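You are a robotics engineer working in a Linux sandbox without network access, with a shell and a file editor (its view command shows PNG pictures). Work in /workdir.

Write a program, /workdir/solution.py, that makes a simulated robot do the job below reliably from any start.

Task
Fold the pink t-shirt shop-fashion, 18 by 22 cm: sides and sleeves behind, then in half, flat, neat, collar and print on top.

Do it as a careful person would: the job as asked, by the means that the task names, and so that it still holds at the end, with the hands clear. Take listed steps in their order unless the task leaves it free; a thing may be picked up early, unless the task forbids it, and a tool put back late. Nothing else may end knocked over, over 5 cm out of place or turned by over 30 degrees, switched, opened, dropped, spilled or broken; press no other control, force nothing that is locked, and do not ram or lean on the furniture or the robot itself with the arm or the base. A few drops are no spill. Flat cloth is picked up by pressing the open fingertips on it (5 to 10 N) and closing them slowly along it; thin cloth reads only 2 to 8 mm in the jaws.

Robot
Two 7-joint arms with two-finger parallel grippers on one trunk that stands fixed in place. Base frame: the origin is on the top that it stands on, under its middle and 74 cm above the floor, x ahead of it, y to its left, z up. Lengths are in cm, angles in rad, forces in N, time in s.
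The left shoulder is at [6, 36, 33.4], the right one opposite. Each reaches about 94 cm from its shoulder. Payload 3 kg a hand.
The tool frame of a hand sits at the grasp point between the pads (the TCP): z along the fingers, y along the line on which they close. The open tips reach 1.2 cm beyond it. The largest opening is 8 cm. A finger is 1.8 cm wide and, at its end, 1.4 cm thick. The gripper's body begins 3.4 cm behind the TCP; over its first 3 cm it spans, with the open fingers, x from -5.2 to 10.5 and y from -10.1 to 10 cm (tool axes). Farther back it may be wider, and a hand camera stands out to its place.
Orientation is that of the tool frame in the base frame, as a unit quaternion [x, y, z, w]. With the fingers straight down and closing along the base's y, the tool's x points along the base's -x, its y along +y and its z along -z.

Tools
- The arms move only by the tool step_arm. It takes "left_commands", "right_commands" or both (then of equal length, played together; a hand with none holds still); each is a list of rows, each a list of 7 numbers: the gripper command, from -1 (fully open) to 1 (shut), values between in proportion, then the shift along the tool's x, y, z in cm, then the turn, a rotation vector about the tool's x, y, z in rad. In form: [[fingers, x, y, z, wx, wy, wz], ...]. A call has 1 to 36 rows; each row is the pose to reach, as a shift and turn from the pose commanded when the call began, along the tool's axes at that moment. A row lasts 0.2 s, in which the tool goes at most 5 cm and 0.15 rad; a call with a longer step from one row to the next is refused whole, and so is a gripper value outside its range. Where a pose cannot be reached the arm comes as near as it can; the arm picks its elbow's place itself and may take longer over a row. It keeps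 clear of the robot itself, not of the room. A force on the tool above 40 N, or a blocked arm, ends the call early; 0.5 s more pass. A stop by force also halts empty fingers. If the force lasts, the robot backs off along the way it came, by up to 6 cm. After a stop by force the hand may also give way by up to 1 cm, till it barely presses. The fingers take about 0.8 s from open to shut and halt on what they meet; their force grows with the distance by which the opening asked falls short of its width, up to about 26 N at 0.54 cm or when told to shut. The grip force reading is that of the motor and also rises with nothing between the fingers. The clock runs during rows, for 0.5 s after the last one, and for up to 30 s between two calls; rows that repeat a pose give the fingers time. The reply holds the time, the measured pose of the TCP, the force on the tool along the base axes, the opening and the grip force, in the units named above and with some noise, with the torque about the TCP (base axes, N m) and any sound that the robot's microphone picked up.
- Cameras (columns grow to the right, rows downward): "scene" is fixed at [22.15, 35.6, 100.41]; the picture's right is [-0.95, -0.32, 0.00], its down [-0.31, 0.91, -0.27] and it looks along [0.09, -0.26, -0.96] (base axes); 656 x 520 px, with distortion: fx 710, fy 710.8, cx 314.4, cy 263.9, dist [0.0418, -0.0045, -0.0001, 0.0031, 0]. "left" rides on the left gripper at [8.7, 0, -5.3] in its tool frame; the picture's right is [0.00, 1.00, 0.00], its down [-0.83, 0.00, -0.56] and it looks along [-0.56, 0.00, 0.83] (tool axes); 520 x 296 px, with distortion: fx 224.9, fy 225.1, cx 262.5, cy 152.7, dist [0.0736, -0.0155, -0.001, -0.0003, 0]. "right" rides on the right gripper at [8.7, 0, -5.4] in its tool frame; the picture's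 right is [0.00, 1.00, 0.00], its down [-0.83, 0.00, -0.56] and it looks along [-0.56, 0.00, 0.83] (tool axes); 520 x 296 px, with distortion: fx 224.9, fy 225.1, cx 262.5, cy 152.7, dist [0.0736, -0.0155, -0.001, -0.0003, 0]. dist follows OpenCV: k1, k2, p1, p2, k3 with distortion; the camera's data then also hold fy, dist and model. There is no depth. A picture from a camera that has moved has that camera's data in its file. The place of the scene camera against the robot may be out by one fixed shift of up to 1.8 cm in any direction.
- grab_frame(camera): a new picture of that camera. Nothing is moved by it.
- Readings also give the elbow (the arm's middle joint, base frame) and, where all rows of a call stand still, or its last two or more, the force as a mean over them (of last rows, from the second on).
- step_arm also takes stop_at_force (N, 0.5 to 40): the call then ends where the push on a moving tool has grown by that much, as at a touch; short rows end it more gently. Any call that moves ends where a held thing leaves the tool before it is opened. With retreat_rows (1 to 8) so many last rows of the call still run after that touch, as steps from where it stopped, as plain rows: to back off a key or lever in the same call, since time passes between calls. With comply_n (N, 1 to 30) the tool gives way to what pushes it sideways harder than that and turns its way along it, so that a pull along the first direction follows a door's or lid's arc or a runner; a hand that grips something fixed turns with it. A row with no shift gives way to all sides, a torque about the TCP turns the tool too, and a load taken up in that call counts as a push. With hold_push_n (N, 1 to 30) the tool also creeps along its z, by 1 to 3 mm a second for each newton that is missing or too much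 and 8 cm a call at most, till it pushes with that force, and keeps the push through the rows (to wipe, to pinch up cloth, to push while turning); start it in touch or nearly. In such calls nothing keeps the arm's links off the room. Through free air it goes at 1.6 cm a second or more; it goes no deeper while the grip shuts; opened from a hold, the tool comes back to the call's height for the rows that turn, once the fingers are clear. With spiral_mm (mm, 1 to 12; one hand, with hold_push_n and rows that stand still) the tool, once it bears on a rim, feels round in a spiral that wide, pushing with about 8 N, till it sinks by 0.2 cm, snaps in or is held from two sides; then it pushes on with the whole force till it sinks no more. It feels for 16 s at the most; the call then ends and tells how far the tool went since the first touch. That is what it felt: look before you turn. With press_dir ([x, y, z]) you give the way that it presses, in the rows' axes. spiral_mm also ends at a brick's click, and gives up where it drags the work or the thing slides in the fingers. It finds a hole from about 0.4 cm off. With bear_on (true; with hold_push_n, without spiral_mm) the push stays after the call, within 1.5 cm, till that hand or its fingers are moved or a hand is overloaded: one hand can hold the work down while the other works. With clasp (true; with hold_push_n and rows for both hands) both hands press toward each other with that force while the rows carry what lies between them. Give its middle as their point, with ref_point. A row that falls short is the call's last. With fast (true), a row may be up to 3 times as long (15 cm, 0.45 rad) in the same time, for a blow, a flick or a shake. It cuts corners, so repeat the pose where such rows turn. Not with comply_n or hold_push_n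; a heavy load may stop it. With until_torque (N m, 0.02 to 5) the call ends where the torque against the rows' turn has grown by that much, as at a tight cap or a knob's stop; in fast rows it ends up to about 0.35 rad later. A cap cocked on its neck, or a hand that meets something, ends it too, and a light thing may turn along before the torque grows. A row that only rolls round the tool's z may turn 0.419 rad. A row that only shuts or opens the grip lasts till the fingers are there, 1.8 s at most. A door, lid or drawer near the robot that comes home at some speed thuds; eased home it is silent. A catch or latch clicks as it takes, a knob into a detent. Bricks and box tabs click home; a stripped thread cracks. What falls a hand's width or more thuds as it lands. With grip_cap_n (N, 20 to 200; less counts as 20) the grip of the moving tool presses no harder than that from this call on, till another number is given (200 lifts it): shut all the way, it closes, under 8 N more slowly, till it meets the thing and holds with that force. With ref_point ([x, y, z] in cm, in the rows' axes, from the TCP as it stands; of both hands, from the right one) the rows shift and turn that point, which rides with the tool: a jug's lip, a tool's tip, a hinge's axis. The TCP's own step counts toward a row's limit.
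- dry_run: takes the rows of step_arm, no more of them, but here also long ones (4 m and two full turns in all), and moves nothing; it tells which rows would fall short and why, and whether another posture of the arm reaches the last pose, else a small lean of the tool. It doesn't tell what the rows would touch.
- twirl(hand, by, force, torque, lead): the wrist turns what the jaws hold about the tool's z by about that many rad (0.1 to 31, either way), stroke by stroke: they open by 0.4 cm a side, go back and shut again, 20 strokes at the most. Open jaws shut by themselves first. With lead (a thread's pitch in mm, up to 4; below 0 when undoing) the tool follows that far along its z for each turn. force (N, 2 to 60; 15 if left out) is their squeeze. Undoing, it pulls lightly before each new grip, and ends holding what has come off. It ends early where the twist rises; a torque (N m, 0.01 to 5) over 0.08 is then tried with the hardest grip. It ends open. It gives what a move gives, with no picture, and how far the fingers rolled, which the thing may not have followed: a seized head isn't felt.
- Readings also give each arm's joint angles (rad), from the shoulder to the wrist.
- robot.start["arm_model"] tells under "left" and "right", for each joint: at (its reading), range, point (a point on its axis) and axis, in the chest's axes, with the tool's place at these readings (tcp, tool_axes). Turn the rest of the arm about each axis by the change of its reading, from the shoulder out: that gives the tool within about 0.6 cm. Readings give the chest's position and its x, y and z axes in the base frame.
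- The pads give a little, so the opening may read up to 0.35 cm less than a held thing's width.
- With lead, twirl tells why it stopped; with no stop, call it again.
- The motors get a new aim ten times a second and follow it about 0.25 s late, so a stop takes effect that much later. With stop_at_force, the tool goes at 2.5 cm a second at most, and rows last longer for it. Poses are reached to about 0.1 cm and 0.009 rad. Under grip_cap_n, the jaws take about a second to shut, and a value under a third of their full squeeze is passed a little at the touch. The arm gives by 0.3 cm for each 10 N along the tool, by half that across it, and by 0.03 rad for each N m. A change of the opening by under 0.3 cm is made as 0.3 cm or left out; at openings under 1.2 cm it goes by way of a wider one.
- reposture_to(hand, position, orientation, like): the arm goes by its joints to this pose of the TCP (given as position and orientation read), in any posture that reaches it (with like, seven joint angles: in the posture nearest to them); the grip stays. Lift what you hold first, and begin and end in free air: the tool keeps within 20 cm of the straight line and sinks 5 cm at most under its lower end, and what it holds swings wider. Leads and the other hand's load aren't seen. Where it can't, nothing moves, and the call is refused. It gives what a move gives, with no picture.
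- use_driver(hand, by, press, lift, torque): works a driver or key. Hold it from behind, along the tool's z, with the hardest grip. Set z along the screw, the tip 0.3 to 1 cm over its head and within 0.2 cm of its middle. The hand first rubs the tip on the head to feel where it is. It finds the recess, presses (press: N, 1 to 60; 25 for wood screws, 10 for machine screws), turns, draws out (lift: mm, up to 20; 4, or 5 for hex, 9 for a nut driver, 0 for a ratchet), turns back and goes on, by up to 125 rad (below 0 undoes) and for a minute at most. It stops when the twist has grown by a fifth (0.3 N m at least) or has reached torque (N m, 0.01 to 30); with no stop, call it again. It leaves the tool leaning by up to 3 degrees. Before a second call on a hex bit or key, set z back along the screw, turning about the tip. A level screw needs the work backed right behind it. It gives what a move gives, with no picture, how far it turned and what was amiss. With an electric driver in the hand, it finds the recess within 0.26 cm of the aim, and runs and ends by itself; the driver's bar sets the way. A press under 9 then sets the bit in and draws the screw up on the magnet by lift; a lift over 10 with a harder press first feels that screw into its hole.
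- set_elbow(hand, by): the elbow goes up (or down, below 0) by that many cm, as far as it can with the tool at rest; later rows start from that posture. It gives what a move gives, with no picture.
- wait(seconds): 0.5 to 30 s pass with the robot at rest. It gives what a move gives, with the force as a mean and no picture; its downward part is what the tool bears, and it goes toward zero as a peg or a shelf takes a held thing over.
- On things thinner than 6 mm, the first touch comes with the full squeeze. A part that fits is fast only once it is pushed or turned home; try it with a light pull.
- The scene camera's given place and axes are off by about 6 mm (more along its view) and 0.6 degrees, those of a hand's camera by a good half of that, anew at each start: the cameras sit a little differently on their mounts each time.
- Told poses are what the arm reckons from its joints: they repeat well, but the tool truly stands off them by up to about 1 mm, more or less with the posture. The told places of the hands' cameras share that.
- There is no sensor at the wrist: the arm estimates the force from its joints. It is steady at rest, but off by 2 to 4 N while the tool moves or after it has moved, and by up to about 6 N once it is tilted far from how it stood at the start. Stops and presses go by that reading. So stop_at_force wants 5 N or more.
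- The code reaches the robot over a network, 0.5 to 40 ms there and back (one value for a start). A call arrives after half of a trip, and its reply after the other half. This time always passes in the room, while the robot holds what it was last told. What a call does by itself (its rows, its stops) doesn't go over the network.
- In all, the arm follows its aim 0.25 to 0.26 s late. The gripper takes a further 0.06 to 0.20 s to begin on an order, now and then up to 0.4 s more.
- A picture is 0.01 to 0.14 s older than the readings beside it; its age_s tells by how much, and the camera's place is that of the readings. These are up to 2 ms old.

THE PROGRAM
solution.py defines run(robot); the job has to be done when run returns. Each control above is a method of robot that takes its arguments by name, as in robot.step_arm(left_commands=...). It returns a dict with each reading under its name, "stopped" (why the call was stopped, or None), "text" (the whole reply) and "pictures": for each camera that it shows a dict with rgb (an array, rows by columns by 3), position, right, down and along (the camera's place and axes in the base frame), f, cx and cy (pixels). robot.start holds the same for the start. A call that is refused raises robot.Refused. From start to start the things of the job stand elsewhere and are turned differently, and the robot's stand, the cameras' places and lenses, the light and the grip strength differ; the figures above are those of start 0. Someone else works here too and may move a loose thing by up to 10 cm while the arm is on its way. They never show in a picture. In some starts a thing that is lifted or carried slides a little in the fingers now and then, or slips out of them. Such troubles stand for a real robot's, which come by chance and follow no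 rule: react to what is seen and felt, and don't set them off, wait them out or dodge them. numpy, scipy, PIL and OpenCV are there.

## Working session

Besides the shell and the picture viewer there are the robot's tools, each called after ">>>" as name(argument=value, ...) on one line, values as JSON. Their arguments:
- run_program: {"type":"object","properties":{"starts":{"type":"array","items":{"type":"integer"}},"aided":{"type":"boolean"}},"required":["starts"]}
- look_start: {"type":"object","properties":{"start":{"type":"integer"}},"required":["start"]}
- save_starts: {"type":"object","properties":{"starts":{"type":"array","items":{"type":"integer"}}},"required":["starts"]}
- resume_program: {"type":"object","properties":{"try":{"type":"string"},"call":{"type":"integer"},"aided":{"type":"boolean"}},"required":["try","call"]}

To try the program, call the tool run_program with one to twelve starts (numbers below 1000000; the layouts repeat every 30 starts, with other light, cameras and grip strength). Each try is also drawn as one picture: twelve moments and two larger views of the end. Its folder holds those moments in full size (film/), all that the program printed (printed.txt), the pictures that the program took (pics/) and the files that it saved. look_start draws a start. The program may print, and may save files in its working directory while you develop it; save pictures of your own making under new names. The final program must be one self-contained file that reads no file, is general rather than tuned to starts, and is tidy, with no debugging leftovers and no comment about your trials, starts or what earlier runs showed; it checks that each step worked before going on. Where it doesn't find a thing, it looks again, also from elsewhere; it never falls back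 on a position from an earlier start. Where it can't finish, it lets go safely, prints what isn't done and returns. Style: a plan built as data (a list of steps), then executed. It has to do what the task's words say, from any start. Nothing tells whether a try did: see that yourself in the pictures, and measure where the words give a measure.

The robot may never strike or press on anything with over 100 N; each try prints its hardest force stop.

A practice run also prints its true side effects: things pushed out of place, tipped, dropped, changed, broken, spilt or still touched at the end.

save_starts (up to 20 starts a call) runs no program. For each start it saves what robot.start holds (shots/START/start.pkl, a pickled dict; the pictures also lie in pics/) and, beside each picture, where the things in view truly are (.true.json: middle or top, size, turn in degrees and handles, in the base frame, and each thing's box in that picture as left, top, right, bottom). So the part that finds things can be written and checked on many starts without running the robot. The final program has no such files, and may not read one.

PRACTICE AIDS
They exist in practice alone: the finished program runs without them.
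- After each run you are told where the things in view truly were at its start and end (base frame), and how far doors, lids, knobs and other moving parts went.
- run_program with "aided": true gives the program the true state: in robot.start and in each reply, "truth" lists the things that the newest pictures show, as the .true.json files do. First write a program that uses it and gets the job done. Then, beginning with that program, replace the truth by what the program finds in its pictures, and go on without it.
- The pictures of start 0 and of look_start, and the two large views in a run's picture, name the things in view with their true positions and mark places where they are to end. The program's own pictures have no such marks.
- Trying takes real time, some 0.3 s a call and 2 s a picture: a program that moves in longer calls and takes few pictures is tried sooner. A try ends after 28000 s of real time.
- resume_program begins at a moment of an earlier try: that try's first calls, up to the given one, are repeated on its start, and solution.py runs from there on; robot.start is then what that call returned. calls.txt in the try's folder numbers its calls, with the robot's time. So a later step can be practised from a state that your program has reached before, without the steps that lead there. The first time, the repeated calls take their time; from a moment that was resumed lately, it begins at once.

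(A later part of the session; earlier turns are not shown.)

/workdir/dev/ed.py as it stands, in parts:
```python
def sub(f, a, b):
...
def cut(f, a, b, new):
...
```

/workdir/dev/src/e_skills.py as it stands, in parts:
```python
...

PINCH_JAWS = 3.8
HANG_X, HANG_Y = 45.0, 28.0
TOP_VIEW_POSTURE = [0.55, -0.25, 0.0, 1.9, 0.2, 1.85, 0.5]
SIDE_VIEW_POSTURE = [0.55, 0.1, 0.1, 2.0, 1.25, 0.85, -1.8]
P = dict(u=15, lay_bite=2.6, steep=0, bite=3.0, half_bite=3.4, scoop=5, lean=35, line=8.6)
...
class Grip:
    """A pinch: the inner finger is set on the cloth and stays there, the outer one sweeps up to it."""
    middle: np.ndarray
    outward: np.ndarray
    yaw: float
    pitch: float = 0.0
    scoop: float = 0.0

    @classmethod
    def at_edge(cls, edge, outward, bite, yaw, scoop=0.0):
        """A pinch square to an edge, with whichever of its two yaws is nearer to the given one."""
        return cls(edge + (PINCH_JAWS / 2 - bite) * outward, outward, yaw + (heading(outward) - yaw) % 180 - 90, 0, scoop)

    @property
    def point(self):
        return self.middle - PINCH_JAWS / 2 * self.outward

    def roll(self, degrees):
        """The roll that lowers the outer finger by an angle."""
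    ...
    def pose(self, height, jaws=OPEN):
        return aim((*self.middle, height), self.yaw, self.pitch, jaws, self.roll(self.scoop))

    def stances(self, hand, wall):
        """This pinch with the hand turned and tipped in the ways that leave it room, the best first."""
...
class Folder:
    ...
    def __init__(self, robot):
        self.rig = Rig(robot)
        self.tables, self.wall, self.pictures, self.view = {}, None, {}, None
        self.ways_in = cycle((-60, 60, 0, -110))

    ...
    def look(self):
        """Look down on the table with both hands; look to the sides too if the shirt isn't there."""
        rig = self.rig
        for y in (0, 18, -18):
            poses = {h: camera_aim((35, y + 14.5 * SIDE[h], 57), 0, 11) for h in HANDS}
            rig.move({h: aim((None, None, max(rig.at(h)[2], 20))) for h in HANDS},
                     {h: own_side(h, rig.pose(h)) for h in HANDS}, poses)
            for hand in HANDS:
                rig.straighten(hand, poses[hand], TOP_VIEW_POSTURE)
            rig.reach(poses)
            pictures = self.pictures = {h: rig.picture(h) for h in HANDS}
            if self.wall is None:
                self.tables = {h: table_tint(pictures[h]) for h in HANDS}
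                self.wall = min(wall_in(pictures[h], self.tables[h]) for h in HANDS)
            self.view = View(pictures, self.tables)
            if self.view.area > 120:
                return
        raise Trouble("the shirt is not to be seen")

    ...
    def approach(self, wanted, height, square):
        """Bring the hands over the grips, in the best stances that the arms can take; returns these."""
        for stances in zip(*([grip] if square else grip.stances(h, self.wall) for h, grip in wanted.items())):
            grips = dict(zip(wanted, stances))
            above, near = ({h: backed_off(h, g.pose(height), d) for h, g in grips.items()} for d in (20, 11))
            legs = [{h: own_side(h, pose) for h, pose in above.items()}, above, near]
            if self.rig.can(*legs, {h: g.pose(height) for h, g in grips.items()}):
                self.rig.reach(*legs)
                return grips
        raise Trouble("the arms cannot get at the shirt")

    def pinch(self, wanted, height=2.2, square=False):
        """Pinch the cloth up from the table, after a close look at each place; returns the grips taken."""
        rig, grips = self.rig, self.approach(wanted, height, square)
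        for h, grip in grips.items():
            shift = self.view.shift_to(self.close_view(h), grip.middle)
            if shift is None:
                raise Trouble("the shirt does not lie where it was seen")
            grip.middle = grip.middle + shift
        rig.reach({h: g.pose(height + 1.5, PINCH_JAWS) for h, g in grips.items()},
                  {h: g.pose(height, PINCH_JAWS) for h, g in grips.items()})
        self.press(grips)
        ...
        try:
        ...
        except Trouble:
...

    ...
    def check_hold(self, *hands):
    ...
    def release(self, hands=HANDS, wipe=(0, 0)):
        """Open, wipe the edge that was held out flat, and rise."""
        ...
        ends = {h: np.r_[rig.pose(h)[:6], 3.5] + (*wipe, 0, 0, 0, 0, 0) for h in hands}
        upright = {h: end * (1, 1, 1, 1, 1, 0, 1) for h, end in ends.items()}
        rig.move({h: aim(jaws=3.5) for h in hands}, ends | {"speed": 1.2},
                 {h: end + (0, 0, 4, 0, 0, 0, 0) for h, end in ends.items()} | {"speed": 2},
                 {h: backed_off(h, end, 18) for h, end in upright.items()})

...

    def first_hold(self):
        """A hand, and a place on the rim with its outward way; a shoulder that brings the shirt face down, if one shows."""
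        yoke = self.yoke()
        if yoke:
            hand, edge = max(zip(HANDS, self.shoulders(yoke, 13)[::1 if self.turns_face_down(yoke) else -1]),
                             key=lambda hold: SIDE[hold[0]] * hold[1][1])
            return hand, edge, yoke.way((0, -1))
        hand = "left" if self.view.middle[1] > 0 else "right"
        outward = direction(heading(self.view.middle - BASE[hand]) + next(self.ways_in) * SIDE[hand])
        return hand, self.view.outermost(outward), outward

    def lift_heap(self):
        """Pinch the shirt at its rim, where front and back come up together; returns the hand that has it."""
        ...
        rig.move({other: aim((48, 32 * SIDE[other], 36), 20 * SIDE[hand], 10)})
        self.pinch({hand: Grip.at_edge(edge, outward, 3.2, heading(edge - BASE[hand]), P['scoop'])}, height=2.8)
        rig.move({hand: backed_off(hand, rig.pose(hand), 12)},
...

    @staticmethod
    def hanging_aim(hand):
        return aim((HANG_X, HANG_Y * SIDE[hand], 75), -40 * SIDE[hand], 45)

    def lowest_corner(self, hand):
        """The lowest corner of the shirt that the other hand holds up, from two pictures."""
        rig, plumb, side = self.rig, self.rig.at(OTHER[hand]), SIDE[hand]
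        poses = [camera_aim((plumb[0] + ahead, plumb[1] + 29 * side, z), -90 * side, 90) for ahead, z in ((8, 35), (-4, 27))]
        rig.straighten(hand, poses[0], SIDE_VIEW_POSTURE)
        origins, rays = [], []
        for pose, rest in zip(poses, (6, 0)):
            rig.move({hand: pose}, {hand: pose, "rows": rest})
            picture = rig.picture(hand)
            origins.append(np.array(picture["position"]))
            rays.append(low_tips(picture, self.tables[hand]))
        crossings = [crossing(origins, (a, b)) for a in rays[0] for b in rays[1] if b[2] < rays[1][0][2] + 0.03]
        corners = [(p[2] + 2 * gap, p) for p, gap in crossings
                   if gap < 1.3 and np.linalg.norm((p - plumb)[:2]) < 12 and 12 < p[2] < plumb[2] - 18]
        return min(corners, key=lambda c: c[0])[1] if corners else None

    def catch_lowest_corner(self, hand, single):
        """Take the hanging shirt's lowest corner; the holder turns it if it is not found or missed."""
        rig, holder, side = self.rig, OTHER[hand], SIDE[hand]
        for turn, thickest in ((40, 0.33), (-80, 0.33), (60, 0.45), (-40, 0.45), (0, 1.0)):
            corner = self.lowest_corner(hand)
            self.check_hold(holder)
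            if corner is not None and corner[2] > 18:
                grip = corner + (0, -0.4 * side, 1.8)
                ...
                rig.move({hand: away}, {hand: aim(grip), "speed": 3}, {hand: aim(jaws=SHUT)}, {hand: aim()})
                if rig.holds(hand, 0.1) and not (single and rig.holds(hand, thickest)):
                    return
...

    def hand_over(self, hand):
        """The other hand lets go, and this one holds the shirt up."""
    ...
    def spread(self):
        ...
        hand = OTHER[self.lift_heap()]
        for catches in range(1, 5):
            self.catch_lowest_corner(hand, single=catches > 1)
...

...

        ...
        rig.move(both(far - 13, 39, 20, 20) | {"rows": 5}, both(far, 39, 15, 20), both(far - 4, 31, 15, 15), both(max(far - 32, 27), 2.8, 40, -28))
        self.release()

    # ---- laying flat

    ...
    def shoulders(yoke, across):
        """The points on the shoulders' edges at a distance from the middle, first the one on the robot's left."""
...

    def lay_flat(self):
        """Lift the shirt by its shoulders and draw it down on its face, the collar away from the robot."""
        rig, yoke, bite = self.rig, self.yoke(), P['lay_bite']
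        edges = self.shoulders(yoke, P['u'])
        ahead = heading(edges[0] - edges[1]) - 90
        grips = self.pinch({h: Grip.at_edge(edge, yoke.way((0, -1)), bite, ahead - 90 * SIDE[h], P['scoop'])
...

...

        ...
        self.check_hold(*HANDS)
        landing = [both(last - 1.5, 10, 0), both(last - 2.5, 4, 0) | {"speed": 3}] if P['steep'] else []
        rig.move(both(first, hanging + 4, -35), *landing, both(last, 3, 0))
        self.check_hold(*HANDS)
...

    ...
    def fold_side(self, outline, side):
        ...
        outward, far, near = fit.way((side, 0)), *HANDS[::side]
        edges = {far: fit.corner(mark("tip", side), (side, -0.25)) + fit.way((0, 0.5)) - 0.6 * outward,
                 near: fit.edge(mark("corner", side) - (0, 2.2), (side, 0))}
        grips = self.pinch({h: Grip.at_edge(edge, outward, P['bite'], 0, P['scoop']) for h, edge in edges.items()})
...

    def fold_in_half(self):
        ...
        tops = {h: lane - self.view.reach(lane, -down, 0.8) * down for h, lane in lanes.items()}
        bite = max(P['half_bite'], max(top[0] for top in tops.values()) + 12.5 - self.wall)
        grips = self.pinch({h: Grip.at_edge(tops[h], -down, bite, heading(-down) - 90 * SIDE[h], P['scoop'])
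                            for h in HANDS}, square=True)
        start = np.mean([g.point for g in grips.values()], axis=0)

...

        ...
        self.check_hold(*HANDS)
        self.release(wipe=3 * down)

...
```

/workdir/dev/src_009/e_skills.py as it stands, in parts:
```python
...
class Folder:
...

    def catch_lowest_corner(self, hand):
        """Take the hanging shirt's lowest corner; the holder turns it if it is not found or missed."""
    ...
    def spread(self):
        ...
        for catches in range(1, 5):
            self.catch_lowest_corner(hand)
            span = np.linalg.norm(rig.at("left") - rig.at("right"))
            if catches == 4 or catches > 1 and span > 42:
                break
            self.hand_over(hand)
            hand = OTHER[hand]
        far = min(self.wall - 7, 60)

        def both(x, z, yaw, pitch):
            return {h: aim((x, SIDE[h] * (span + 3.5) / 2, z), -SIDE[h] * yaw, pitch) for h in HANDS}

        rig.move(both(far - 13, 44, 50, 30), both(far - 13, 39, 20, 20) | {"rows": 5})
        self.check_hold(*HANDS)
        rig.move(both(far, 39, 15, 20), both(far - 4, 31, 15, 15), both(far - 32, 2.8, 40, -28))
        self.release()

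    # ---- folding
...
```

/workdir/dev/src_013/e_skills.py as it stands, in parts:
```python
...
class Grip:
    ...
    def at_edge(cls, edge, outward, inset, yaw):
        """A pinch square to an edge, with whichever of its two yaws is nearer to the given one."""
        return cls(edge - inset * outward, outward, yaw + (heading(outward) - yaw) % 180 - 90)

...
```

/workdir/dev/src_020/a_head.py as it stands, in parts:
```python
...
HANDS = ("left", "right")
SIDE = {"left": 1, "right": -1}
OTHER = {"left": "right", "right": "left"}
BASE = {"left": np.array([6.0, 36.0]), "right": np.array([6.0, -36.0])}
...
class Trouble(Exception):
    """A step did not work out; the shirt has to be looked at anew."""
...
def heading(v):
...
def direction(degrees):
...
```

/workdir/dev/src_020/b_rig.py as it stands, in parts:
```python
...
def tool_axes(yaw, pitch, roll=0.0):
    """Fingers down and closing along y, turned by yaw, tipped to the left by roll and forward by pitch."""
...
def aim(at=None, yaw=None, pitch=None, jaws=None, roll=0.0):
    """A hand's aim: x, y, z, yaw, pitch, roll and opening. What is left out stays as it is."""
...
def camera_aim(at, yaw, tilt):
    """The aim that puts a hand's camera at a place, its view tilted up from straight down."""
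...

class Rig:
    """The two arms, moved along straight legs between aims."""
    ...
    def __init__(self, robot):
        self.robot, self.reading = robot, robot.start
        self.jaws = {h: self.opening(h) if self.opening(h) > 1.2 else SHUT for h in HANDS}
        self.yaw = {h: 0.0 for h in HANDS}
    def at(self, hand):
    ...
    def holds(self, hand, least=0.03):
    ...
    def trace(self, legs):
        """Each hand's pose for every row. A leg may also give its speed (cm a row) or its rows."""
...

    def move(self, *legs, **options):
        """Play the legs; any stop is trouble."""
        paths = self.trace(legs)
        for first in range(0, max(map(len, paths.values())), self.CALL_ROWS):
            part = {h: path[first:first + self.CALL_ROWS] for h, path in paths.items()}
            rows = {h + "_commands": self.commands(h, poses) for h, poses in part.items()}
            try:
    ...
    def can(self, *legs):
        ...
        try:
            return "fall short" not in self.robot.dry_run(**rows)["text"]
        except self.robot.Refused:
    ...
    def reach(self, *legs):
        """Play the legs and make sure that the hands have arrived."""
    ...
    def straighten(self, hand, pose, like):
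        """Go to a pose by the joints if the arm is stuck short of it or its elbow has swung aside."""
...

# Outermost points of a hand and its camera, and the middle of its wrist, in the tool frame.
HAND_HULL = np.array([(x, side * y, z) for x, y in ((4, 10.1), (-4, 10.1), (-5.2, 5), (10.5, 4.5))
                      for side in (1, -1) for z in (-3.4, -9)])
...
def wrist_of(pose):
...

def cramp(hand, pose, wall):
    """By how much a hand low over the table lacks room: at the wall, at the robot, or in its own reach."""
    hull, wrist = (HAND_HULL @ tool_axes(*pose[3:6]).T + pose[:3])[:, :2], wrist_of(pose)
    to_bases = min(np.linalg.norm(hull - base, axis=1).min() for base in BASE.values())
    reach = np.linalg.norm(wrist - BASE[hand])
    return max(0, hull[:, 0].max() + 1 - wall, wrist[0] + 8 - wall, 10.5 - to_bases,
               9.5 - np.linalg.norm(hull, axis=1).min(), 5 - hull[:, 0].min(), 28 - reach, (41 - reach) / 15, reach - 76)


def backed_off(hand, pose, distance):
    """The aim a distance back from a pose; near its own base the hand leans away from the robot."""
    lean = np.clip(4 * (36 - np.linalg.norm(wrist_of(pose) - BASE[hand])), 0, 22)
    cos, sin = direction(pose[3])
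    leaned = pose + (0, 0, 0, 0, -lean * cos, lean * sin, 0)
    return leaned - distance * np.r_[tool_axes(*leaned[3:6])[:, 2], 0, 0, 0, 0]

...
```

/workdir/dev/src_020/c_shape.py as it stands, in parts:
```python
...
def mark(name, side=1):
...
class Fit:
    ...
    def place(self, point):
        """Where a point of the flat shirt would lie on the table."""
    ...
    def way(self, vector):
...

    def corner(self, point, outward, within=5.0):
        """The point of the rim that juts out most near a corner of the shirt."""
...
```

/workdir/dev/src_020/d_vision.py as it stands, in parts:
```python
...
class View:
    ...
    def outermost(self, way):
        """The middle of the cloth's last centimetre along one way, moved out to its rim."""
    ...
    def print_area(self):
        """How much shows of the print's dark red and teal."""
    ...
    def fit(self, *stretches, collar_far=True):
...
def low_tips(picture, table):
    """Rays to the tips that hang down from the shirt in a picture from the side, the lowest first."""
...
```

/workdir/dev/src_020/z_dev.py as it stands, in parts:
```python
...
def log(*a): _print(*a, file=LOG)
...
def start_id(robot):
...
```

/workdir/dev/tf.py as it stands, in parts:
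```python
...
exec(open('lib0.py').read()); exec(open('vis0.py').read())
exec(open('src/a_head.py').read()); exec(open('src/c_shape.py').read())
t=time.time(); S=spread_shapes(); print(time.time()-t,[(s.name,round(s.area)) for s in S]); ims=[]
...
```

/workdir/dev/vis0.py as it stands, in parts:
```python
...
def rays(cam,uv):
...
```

View /workdir/dev/v.png

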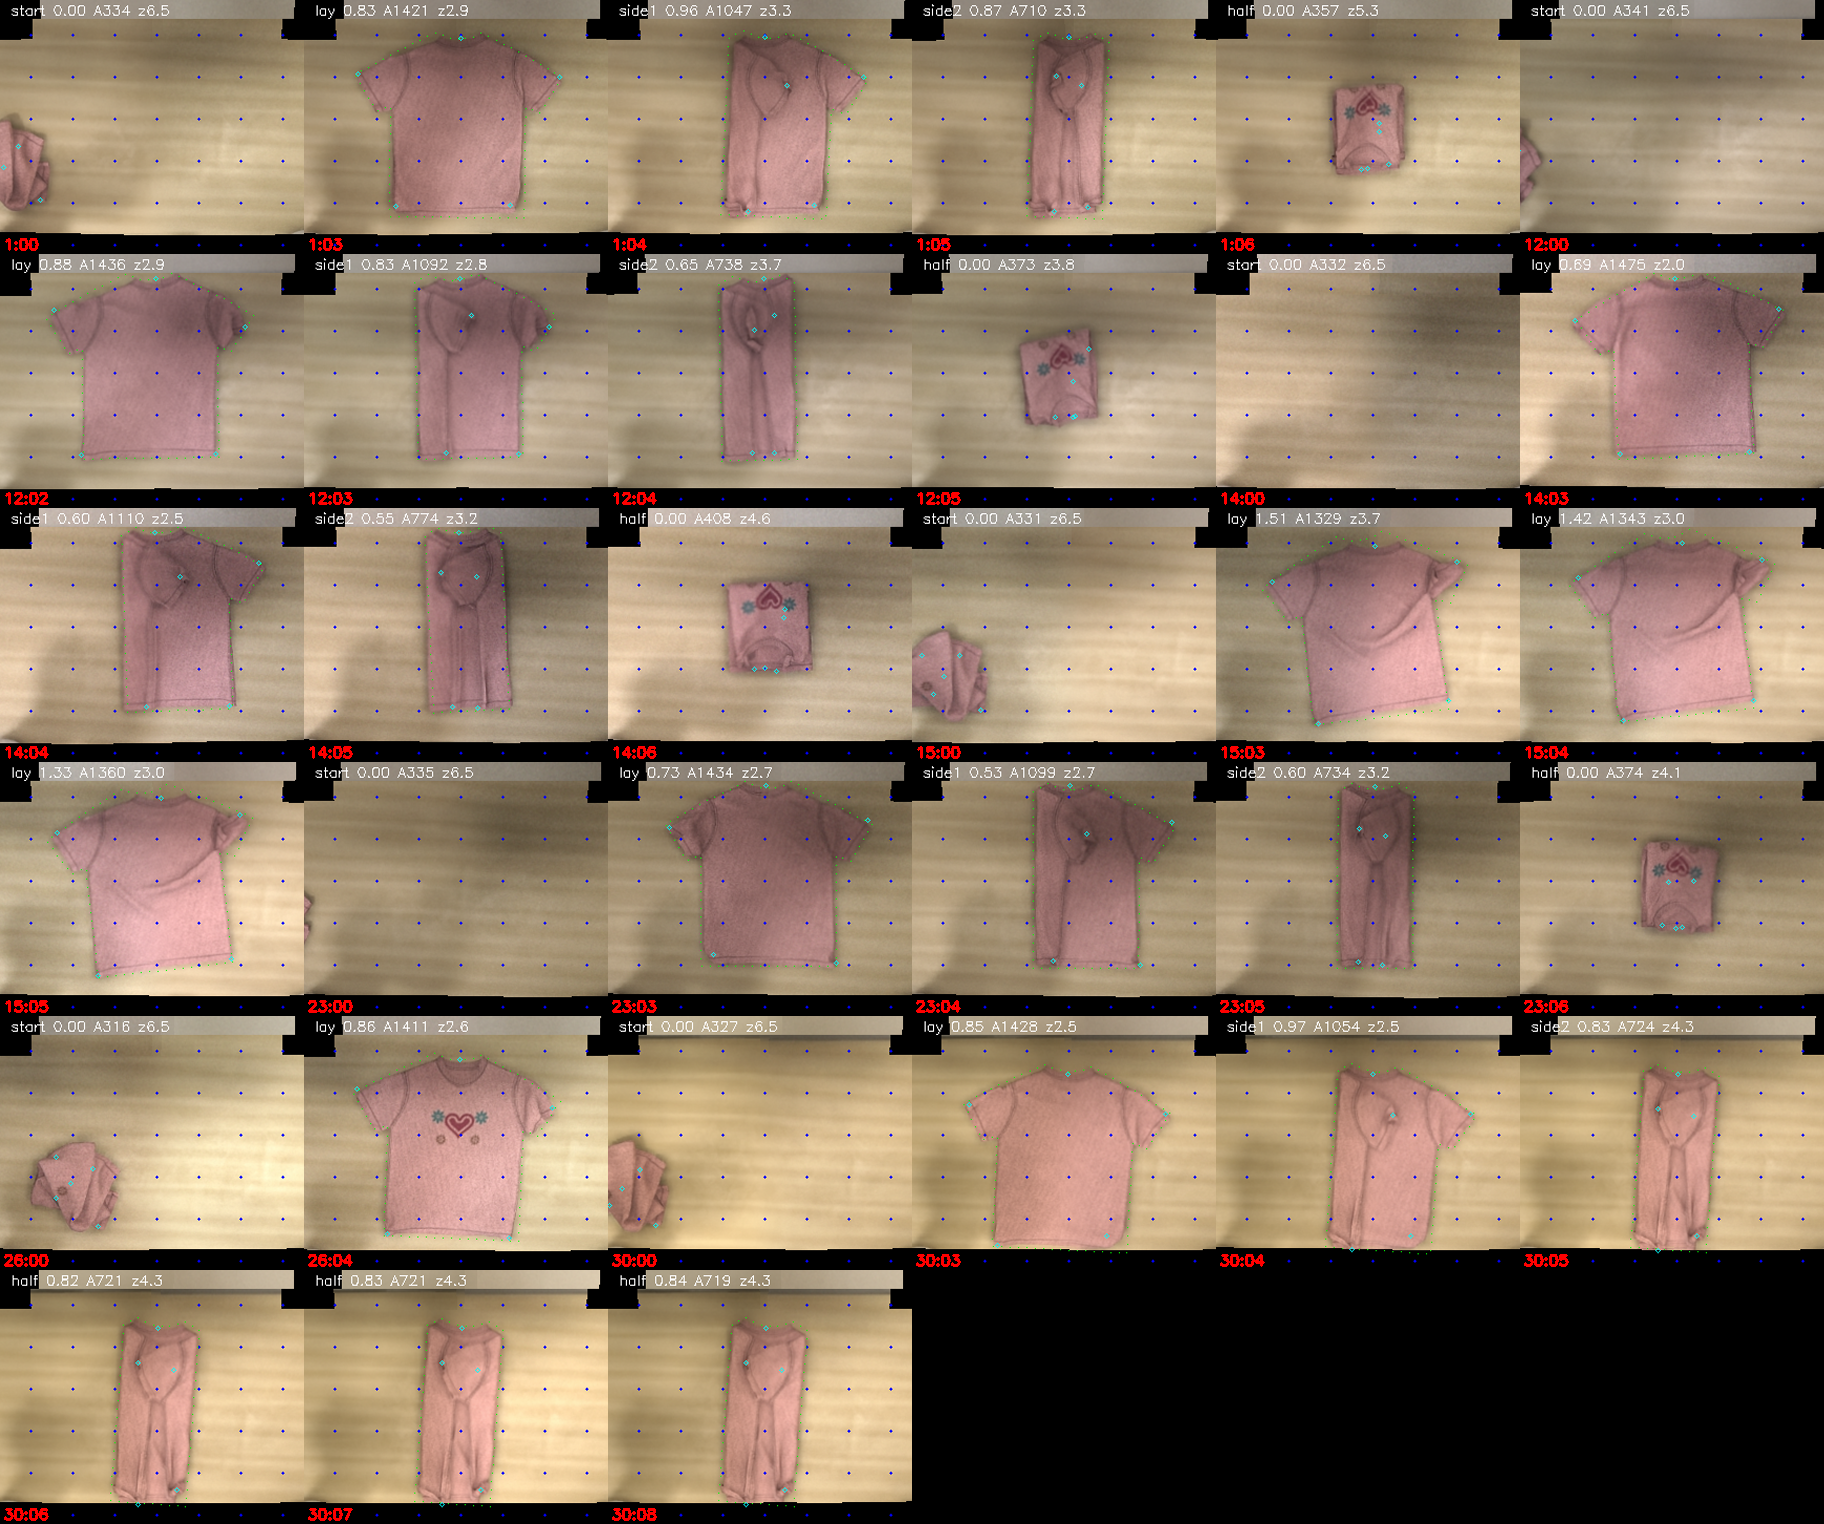

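```bash
cd /workdir/dev; cp src/zz_exp.py zz_exp_021.py; python - <<'E'
from ed import *
# rig: wall guard
s=open('src/b_rig.py').read(); i=s.index("# Outermost points of a hand"); j=s.index("def cramp")
hull=s[i:j]; s=s[:i]+s[j:]
hull+='''def hull_of(pose):
    return (pose[:3] + HAND_HULL @ tool_axes(*pose[3:6]).T)[:, :2]


def front_of(pose):
    """How far ahead a hand and its wrist stand out."""
    return max(hull_of(pose)[:, 0].max(), wrist_of(pose)[0] + 7)


'''
s=s.replace("class Rig:", hull+"class Rig:")
open('src/b_rig.py','w').write(s)
sub('b_rig.py', "hull, wrist = (HAND_HULL @ tool_axes(*pose[3:6]).T + pose[:3])[:, :2], wrist_of(pose)\n", "hull, reach = hull_of(pose), np.linalg.norm(wrist_of(pose) - BASE[hand])\n")
sub('b_rig.py', "    reach = np.linalg.norm(wrist - BASE[hand])\n", "")
sub('b_rig.py', "max(0, hull[:, 0].max() + 1 - wall, wrist[0] + 8 - wall, 10.5 - to_bases,\n               9.5 - np.linalg.norm(hull, axis=1).min(), 5", "max(0, front_of(pose) + 1 - wall, 10.5 - to_bases, 9.5 - np.linalg.norm(hull, axis=1).min(),\n               5")
sub('b_rig.py', "        self.robot, self.reading = robot, robot.start\n", "        self.robot, self.reading, self.wall = robot, robot.start, np.inf\n")
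sub('b_rig.py', '''        paths = self.trace(legs)
        for first in''', '''        paths = self.trace(legs)
        if self.meets_wall(paths):
            raise Trouble("a hand would come too near the wall")
        for first in''')
sub('b_rig.py', '''    def move(self, *legs''', '''    def meets_wall(self, paths):
        return any(max(map(front_of, path)) > max(self.wall - 0.3, front_of(self.pose(h)) + 0.2)
                   for h, path in paths.items())

    def move(self, *legs''')
sub('b_rig.py', 'return "fall short" not in', 'return not self.meets_wall(paths) and "fall short" not in')
cut('b_rig.py', "def backed_off", "    return leaned", '''def backed_off(hand, pose, distance):
    """The aim a distance back from a pose, with no roll; near its own base the hand leans away from the robot."""
    lean = np.clip(4 * (36 - np.linalg.norm(wrist_of(pose) - BASE[hand])), 0, 22)
    cos, sin = direction(pose[3])
    leaned = np.r_[pose[:4], pose[4] - lean * cos, lean * sin, pose[6]]
''')
s=open('src/e_skills.py').read().replace("self.wall is None","not self.tables").replace("self.tables, self.wall, self.pictures, self.view = {}, None, {}, None","self.tables, self.pictures, self.view = {}, {}, None").replace("grip.stances(h, self.wall)","grip.stances(h, self.rig.wall)").replace("self.wall","rig.wall"); open('src/e_skills.py','w').write(s)
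# grip with its own opening
sub('e_skills.py', """    pitch: float = 0.0
    scoop: float = 0.0

    @classmethod
    def at_edge(cls, edge, outward, bite, yaw, scoop=0.0):""", """    pitch: float = 0.0
    jaws: float = PINCH_JAWS

    @classmethod
    def at_edge(cls, edge, outward, bite, yaw):""")
sub('e_skills.py', "% 180 - 90, 0, scoop)", "% 180 - 90)")
sub('e_skills.py', "self.middle - PINCH_JAWS / 2 * self.outward", "self.middle - self.jaws / 2 * self.outward")
sub('e_skills.py', "self.roll(self.scoop))", "self.roll(SCOOP))\n\n    def widened(self, by):\n        \"\"\"This pinch with the inner finger, and so the hand, further in.\"\"\"\n        return replace(self, middle=self.middle - by / 2 * self.outward, jaws=self.jaws + by)")
sub('e_skills.py', "PINCH_JAWS = 3.8", "PINCH_JAWS, SCOOP = 3.8, 5.0")
s=open('src/e_skills.py').read().replace(", P['scoop'])",")"); open('src/e_skills.py','w').write(s)
sub('e_skills.py', """            grip.middle = grip.middle + shift
        rig.reach({h: g.pose(height + 1.5, PINCH_JAWS) for h, g in grips.items()},
                  {h: g.pose(height, PINCH_JAWS) for h, g in grips.items()})""", """            room = rig.wall - 0.5 - front_of(grip.pose(height))
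            grip.middle = grip.middle + np.minimum(shift, (room, np.inf))
        rig.reach({h: g.pose(height + 1.5, g.jaws) for h, g in grips.items()},
                  {h: g.pose(height, g.jaws) for h, g in grips.items()})""")
sub('e_skills.py', "        upright = {h: end * (1, 1, 1, 1, 1, 0, 1) for h, end in ends.items()}\n", "")
sub('e_skills.py', "for h, end in upright.items()}", "for h, end in ends.items()}")
# first hold
sub('e_skills.py', "cycle((-60, 60, 0, -110))", "cycle((0, -90, 90, 40, -130, -40, 130))")
cut('e_skills.py', "    def first_hold", "    def lift_heap", '''    def first_hold(self):
        """A hand, a place on the rim and its outward way; if the shoulders show, a sleeve that brings the print down."""
        yoke = self.yoke()
        if yoke:
            sides = self.left_and_right(yoke)[::1 if self.turns_face_down(yoke) else -1]
            hand, side = max(zip(HANDS, sides), key=lambda hold: SIDE[hold[0]] * yoke.sleeve_tip(hold[1])[1])
            return hand, yoke.sleeve_tip(side), yoke.way((side, 0))
        outward = direction(next(self.ways_in))
        edge = self.view.outermost(outward)
        return "left" if edge[1] > 0 else "right", edge, outward

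''')
cut('e_skills.py', "    @staticmethod\n    def shoulders", "    def lay_flat", '''    @staticmethod
    def left_and_right(yoke):
        """The shirt's two sides, first the one whose shoulder lies on the robot's left."""
        return sorted((1, -1), key=lambda side: -heading(yoke.place(mark("seam", side))))

    def turns_face_down(self, yoke):
        """Whether the print will face away from the robot once each hand has lifted the shoulder on its side."""
        return bool((self.left_and_right(yoke)[0] == 1) == (self.view.print_area() < 5))

''')
sub('e_skills.py', "        edges = self.shoulders(yoke, P['u'])\n", "        edges = [yoke.edge((P['u'] * side, (P['u'] - 5.4) / 2), (side, -2)) for side in self.left_and_right(yoke)]\n")
sub('e_skills.py', 'far: fit.corner(mark("tip", side), (side, -0.25)) + fit.way((0, 0.5)) - 0.6 * outward,\n                 near:', 'far: fit.sleeve_tip(side), near:')
cut('c_shape.py', "    def corner(self", None, '''    def sleeve_tip(self, side):
        """The place to pinch a sleeve, by the point of the rim that juts out most near its upper corner."""
        gaps = np.linalg.norm(self.rim - self.place(mark("tip", side)), axis=1)
        jut = self.rim @ self.way((side, -0.25)) - 0.2 * gaps - 2 * np.maximum(gaps - 5, 0)
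        return self.rim[np.argmax(jut)] + self.way((0, 1)) - 0.6 * self.way((side, 0))
''')
cut('e_skills.py', "        poses = [camera_aim((plumb", "        crossings =", '''        origins, rays = [], []

        def view(ahead, z, tilt):
            return {hand: camera_aim((plumb[0] + ahead, plumb[1] + 29 * side, z), -90 * side, tilt)}

        pose = view(8, 38, 86)
        rig.straighten(hand, pose[hand], SIDE_VIEW_POSTURE)
        for rest in (6, 0):
            rig.move(pose, pose | {"rows": rest})
            picture = rig.picture(hand)
            origins.append(np.array(picture["position"]))
            rays.append(low_tips(picture, self.tables[hand]))
            if not rays[-1]:
                return None
            pose = view(-4, np.clip(39 + 32 * rays[0][0][2], 26, 42), 90)
''')
sub('e_skills.py', "and 12 < p[2] < plumb[2] - 18]", "and 18 < p[2] < plumb[2] - 18]")
sub('e_skills.py', "if corner is not None and corner[2] > 18:", "if corner is not None:")
sub('e_skills.py', "def catch_lowest_corner(self, hand, single):", "def catch_lowest_corner(self, hand):")
sub('e_skills.py', "not (single and rig.holds(hand, thickest)):", "not (self.span() > FAR_APART and rig.holds(hand, thickest)):")
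sub('e_skills.py', "    def catch_lowest_corner", '''    def span(self):
        return np.linalg.norm(self.rig.at("left") - self.rig.at("right"))

    def catch_lowest_corner''')
sub('e_skills.py', "HANG_X, HANG_Y = 45.0, 28.0", "HANG_X, HANG_Y = 45.0, 28.0\nFAR_APART = 43.0")
cut('e_skills.py', "        for catches in range(1, 5):", "        self.release()\n\n    # ---- laying", '''        self.catch_lowest_corner(hand)
        for _ in range(3):
            if self.span() > FAR_APART:
                break
            self.hand_over(hand)
            hand = OTHER[hand]
            self.catch_lowest_corner(hand)
        half, far = self.span() / 2 + 1.75, min(rig.wall - 9, 60)

        def both(back, z, yaw, pitch):
            return {h: aim((max(far - back, 25), SIDE[h] * half, z), -SIDE[h] * yaw, pitch) for h in HANDS}

        rig.move(both(13, 44, 50, 30), both(13, 39, 20, 20) | {"rows": 5})
        self.check_hold(*HANDS)
        rig.move(both(0, 39, 15, 20), both(5, 31, 15, 15), both(16, 25, 20, -5), both(26, 14, 30, -22), both(32, 2.8, 40, -34))
''')
sub('e_skills.py', "min(rig.wall - 7.3, 65)", "min(rig.wall - 8.2, 65)")
sub('e_skills.py', """        landing = [both(last - 1.5, 10, 0), both(last - 2.5, 4, 0) | {"speed": 3}] if P['steep'] else []\n""", """        landing = [both(first + 0.3 * (last - first), 0.82 * hanging + 1, -25), both(first + 0.72 * (last - first), 0.48 * hanging, -12)] if P['arc'] else []\n""")
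sub('e_skills.py', "steep=0", "arc=0")
cut('e_skills.py', "        bite = max(P['half_bite']", "        start = np.mean", '''        wanted = {h: Grip.at_edge(tops[h], -down, P['half_bite'], heading(-down) - 90 * SIDE[h]) for h in HANDS}
        wider = np.clip(2 * (max(front_of(g.pose(0)) for g in wanted.values()) + 0.6 - rig.wall), 0, 4)
        grips, bite = self.pinch({h: g.widened(wider) for h, g in wanted.items()}, square=True), P['half_bite'] + wider
''')
sub('e_skills.py', "self.release(wipe=3 * down)", "self.release(wipe=(bite - 0.4) * down)")
s=open('src/z_dev.py').read().replace("F.wall","F.rig.wall"); open('src/z_dev.py','w').write(s)
E
cat > src/zz_exp.py <<'E'


def before(robot):
    n = start_id(robot); CAP[0] = 290
    P.update(u=16.5, lay_bite=2.5, arc=n % 2); log('PARAMS', n, P)
def after(robot, F): pass
E
cat t2.py; sh mk.sh; sed -n '/def fold_in_half/,/def is_spread/p' src/e_skills.py
```

```text
exec(open('/workdir/dev/fake.py').read())
G={}; exec(open('/workdir/solution.py').read(),G)
pk=lambda f:{k:v for k,v in pickle.load(open(f,'rb')).items()}
G['View'].shift_to=lambda *a:np.zeros(2)
for st,ks in ((5,(1,3,4,5,6)),(11,(1,2,3,4,5))):
    R=Fake(st,check=True); fs=sorted(glob.glob(f'../runs/013_start{st}/snap_*_look.pkl'))
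    R.dry_run=lambda **k:{'text':'ok'}; R.reposture_to=lambda **k:R.r
    F=G['Folder'](R)
    for i,k in enumerate(ks):
        c={**pk(fs[2*k]),**pk(fs[2*k+1])}; R.grab_frame=lambda camera:{'pictures':c}
        F.look(); G['note'](F,'x'); print(st,i,[bool(s.worked(F)) for s in G['PLAN']])
        if i<4: G['PLAN'][i+1].act(F)
    F.lift_heap()
    def fold_in_half(self):
        """Take the strip by its shoulders and turn the collar's half over onto the hem's."""
        rig, fit = self.rig, self.view.fit(STRIP)
        middle, down, left = fit.place((0, LENGTH / 2)), fit.way((0, 1)), fit.way((1, 0))
        lanes = {h: middle + 7 * SIDE[h] * left for h in HANDS}
        tops = {h: lane - self.view.reach(lane, -down, 0.8) * down for h, lane in lanes.items()}
        wanted = {h: Grip.at_edge(tops[h], -down, P['half_bite'], heading(-down) - 90 * SIDE[h]) for h in HANDS}
        wider = np.clip(2 * (max(front_of(g.pose(0)) for g in wanted.values()) + 0.6 - rig.wall), 0, 4)
        grips, bite = self.pinch({h: g.widened(wider) for h, g in wanted.items()}, square=True), P['half_bite'] + wider
        start = np.mean([g.point for g in grips.values()], axis=0)

        def both(centre, z, lean=0):
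            return {h: aim((*g.point - start + centre, z), None, 0, roll=g.roll(-lean))
                    for h, g in grips.items()} | {"speed": 3}

        over = start + 13 * down
        lift = np.clip(34 - 0.7 * fit.place((0, LENGTH))[0], 19, 24)
        rig.move(both(start, lift), both(start + 6 * down, 18), both(over, 15))
        self.check_hold(*HANDS)
        close = View({h: rig.picture(h) for h in HANDS}, self.tables, 1.2)
        hem = over + close.reach(over, down, 6) * down
        hem = hem + (close.reach(hem - 4 * down, left, 2) - close.reach(hem - 4 * down, -left, 2)) / 2 * left
        end = hem - (bite - 1.2) * down
        lean = np.clip(4 * (end[0] - 17), 0, P['lean'])
        rig.move(both(end - 3 * down, 9, lean / 2), both(end, 4.5, lean))
        self.check_hold(*HANDS)
        self.release(wipe=(bite - 0.4) * down)

    # ---- judging what is seen

    def is_spread(self):
```

```bash
cd /workdir/dev; wc -l src/*.py; cat mk.sh; cat src/a_head.py src/b_rig.py
```

```text
   41 src/a_head.py
  158 src/b_rig.py
   88 src/c_shape.py
  176 src/d_vision.py
  356 src/e_skills.py
   54 src/f_plan.py
  105 src/z_dev.py
    6 src/zz_exp.py
  984 total
cd /workdir/dev/src; cat [a-f]_*.py z_dev.py zz_exp.py > /workdir/solution.py
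"""Spread out a crumpled pink t-shirt and fold it shop-fashion with two arms.

Lengths are in cm and angles in degrees unless a name says otherwise.
"""
from collections import Counter
from contextlib import suppress
from dataclasses import dataclass, replace
from itertools import cycle, product
from typing import Callable

import cv2
import numpy as np
from scipy.spatial import cKDTree
from scipy.spatial.transform import Rotation

HANDS = ("left", "right")
SIDE = {"left": 1, "right": -1}
OTHER = {"left": "right", "right": "left"}
BASE = {"left": np.array([6.0, 36.0]), "right": np.array([6.0, -36.0])}
CAMERA_IN_TOOL = np.array([8.7, 0.0, -5.3])
CAMERA_LEAN = 34.2
OPEN, SHUT = 8.0, 0.0

FOLDED_WIDTH, FOLDED_LENGTH = 18.0, 22.0


class Trouble(Exception):
    """A step did not work out; the shirt has to be looked at anew."""


def unit(v):
    return np.asarray(v, float) / (np.linalg.norm(v) + 1e-9)


def heading(v):
    return np.degrees(np.arctan2(v[1], v[0]))


def direction(degrees):
    return np.array([np.cos(np.radians(degrees)), np.sin(np.radians(degrees))])



# ---------------------------------------------------------------- moving the hands

def tool_axes(yaw, pitch, roll=0.0):
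    """Fingers down and closing along y, turned by yaw, tipped to the left by roll and forward by pitch."""
    return Rotation.from_euler("ZXY", [yaw, roll, -pitch], degrees=True).as_matrix() @ np.diag([-1.0, 1.0, -1.0])


def aim(at=None, yaw=None, pitch=None, jaws=None, roll=0.0):
    """A hand's aim: x, y, z, yaw, pitch, roll and opening. What is left out stays as it is."""
    return np.array([*((None,) * 3 if at is None else at), yaw, pitch, None if pitch is None else roll, jaws], float)


def camera_aim(at, yaw, tilt):
    """The aim that puts a hand's camera at a place, its view tilted up from straight down."""
    pitch = tilt - CAMERA_LEAN
    return aim(np.array(at) - tool_axes(yaw, pitch) @ CAMERA_IN_TOOL, yaw, pitch, OPEN)


# Outermost points of a hand and its camera, and the middle of its wrist, in the tool frame.
HAND_HULL = np.array([(x, side * y, z) for x, y in ((4, 10.1), (-4, 10.1), (-5.2, 5), (10.5, 4.5))
                      for side in (1, -1) for z in (-3.4, -9)])
WRIST_IN_TOOL = np.array([0.0, 0.0, -21.0])


def wrist_of(pose):
    return (pose[:3] + tool_axes(*pose[3:6]) @ WRIST_IN_TOOL)[:2]


def hull_of(pose):
    return (pose[:3] + HAND_HULL @ tool_axes(*pose[3:6]).T)[:, :2]


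def front_of(pose):
    """How far ahead a hand and its wrist stand out."""
    return max(hull_of(pose)[:, 0].max(), wrist_of(pose)[0] + 7)


class Rig:
    """The two arms, moved along straight legs between aims."""

    ROW_CM, ROW_DEG, CALL_ROWS = 4.5, 7.0, 36

    def __init__(self, robot):
        self.robot, self.reading, self.wall = robot, robot.start, np.inf
        self.jaws = {h: self.opening(h) if self.opening(h) > 1.2 else SHUT for h in HANDS}
        self.yaw = {h: 0.0 for h in HANDS}

    def at(self, hand):
        return np.array(self.reading[hand + "_position"], float)

    def axes(self, hand):
        return Rotation.from_quat(self.reading[hand + "_orientation"]).as_matrix()

    def opening(self, hand):
        return self.reading[hand + "_opening"]

    def holds(self, hand, least=0.03):
        return self.jaws[hand] == SHUT and self.opening(hand) > least

    def pose(self, hand):
        axes = self.axes(hand)
        yaw = self.yaw[hand] + (heading(axes[:, 1]) - 90 - self.yaw[hand] + 180) % 360 - 180
        pitch = heading((-axes[:2, 0] @ direction(yaw), axes[:2, 2] @ direction(yaw)))
        return aim(self.at(hand), yaw, pitch, self.jaws[hand], np.degrees(np.arcsin(axes[2, 1])))

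    def trace(self, legs):
        """Each hand's pose for every row. A leg may also give its speed (cm a row) or its rows."""
        paths = {h: [self.pose(h)] for h in HANDS if any(h in leg for leg in legs)}
        for leg in legs:
            ways = {h: np.nan_to_num(leg.get(h, aim()) - path[-1]) for h, path in paths.items()}
            rows = max(max(np.linalg.norm(way[:3]) / leg.get("speed", self.ROW_CM),
                           np.linalg.norm(way[3:6]) / self.ROW_DEG) for way in ways.values())
            if leg.get("ease"):
                shares = (1 - np.cos(np.linspace(0, np.pi, int(rows * np.pi / 2) + 2)[1:])) / 2
            else:
                shares = np.linspace(0, 1, max(int(np.ceil(rows)), leg.get("rows", 1)) + 1)[1:]
            for h, path in paths.items():
                path.extend(path[-1] + shares[:, None] * ways[h])
        return {h: path[1:] for h, path in paths.items()}

    def commands(self, hand, poses):
        at, axes = self.at(hand), self.axes(hand)
        return [[float(v) for v in (np.clip(1 - p[6] / 4, -1, 1), *axes.T @ (p[:3] - at),
                                    *Rotation.from_matrix(axes.T @ tool_axes(*p[3:6])).as_rotvec())]
                for p in poses]

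    def meets_wall(self, paths):
        return any(max(map(front_of, path)) > max(self.wall - 0.3, front_of(self.pose(h)) + 0.2)
                   for h, path in paths.items())

    def move(self, *legs, **options):
        """Play the legs; any stop is trouble."""
        paths = self.trace(legs)
        if self.meets_wall(paths):
            raise Trouble("a hand would come too near the wall")
        for first in range(0, max(map(len, paths.values())), self.CALL_ROWS):
            part = {h: path[first:first + self.CALL_ROWS] for h, path in paths.items()}
            rows = {h + "_commands": self.commands(h, poses) for h, poses in part.items()}
            try:
                self.reading = self.robot.step_arm(**rows, **options)
            except self.robot.Refused as why:
                raise Trouble(f"a move was refused: {why}")
            for h, poses in part.items():
                self.yaw[h], self.jaws[h] = poses[-1][3], round(poses[-1][6], 2)
            if self.reading["stopped"]:
                raise Trouble(str(self.reading["stopped"]))

    def can(self, *legs):
        """Whether the arms could play the legs."""
        paths = self.trace(legs)
        step = len(next(iter(paths.values()))) // self.CALL_ROWS + 1
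        rows = {h + "_commands": self.commands(h, path[::-step][::-1]) for h, path in paths.items()}
        try:
            return not self.meets_wall(paths) and "fall short" not in self.robot.dry_run(**rows)["text"]
        except self.robot.Refused:
            return False

    def reach(self, *legs):
        """Play the legs and make sure that the hands have arrived."""
        ends = {h: path[-1][:3] for h, path in self.trace(legs).items()}
        self.move(*legs)
        if any(np.linalg.norm(self.at(h) - end) > 1.0 for h, end in ends.items()):
            raise Trouble("a hand fell short of its aim")

    def straighten(self, hand, pose, like):
        """Go to a pose by the joints if the arm is stuck short of it or its elbow has swung aside."""
        if np.linalg.norm(self.at(hand) - pose[:3]) > 1.0 or abs(self.reading[hand + "_joint angles"][2]) > 0.45:
            turn = Rotation.from_matrix(tool_axes(*pose[3:6])).as_quat()
            with suppress(self.robot.Refused):
                self.reading = self.robot.reposture_to(hand=hand, position=pose[:3].tolist(),
                                                       orientation=turn.tolist(), like=like)
                self.yaw[hand] = pose[3]

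    def picture(self, hand):
        return {**self.robot.grab_frame(camera=hand)["pictures"][hand], "open": self.jaws[hand] == OPEN}


def cramp(hand, pose, wall):
    """By how much a hand low over the table lacks room: at the wall, at the robot, or in its own reach."""
    hull, reach = hull_of(pose), np.linalg.norm(wrist_of(pose) - BASE[hand])
    to_bases = min(np.linalg.norm(hull - base, axis=1).min() for base in BASE.values())
    return max(0, front_of(pose) + 1 - wall, 10.5 - to_bases, 9.5 - np.linalg.norm(hull, axis=1).min(),
               5 - hull[:, 0].min(), 28 - reach, (41 - reach) / 15, reach - 76)


def backed_off(hand, pose, distance):
    """The aim a distance back from a pose, with no roll; near its own base the hand leans away from the robot."""
    lean = np.clip(4 * (36 - np.linalg.norm(wrist_of(pose) - BASE[hand])), 0, 22)
    cos, sin = direction(pose[3])
    leaned = np.r_[pose[:4], pose[4] - lean * cos, lean * sin, pose[6]]
    return leaned - distance * np.r_[tool_axes(*leaned[3:6])[:, 2], 0, 0, 0, 0]


def own_side(hand, pose):
    """The aim high over a hand's own half of the table from which it goes to a pose, or leaves it."""
    return aim((max(pose[0], 33), SIDE[hand] * max(SIDE[hand] * pose[1], 15), max(pose[2], 30)), *pose[3:5], OPEN, pose[5])
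```

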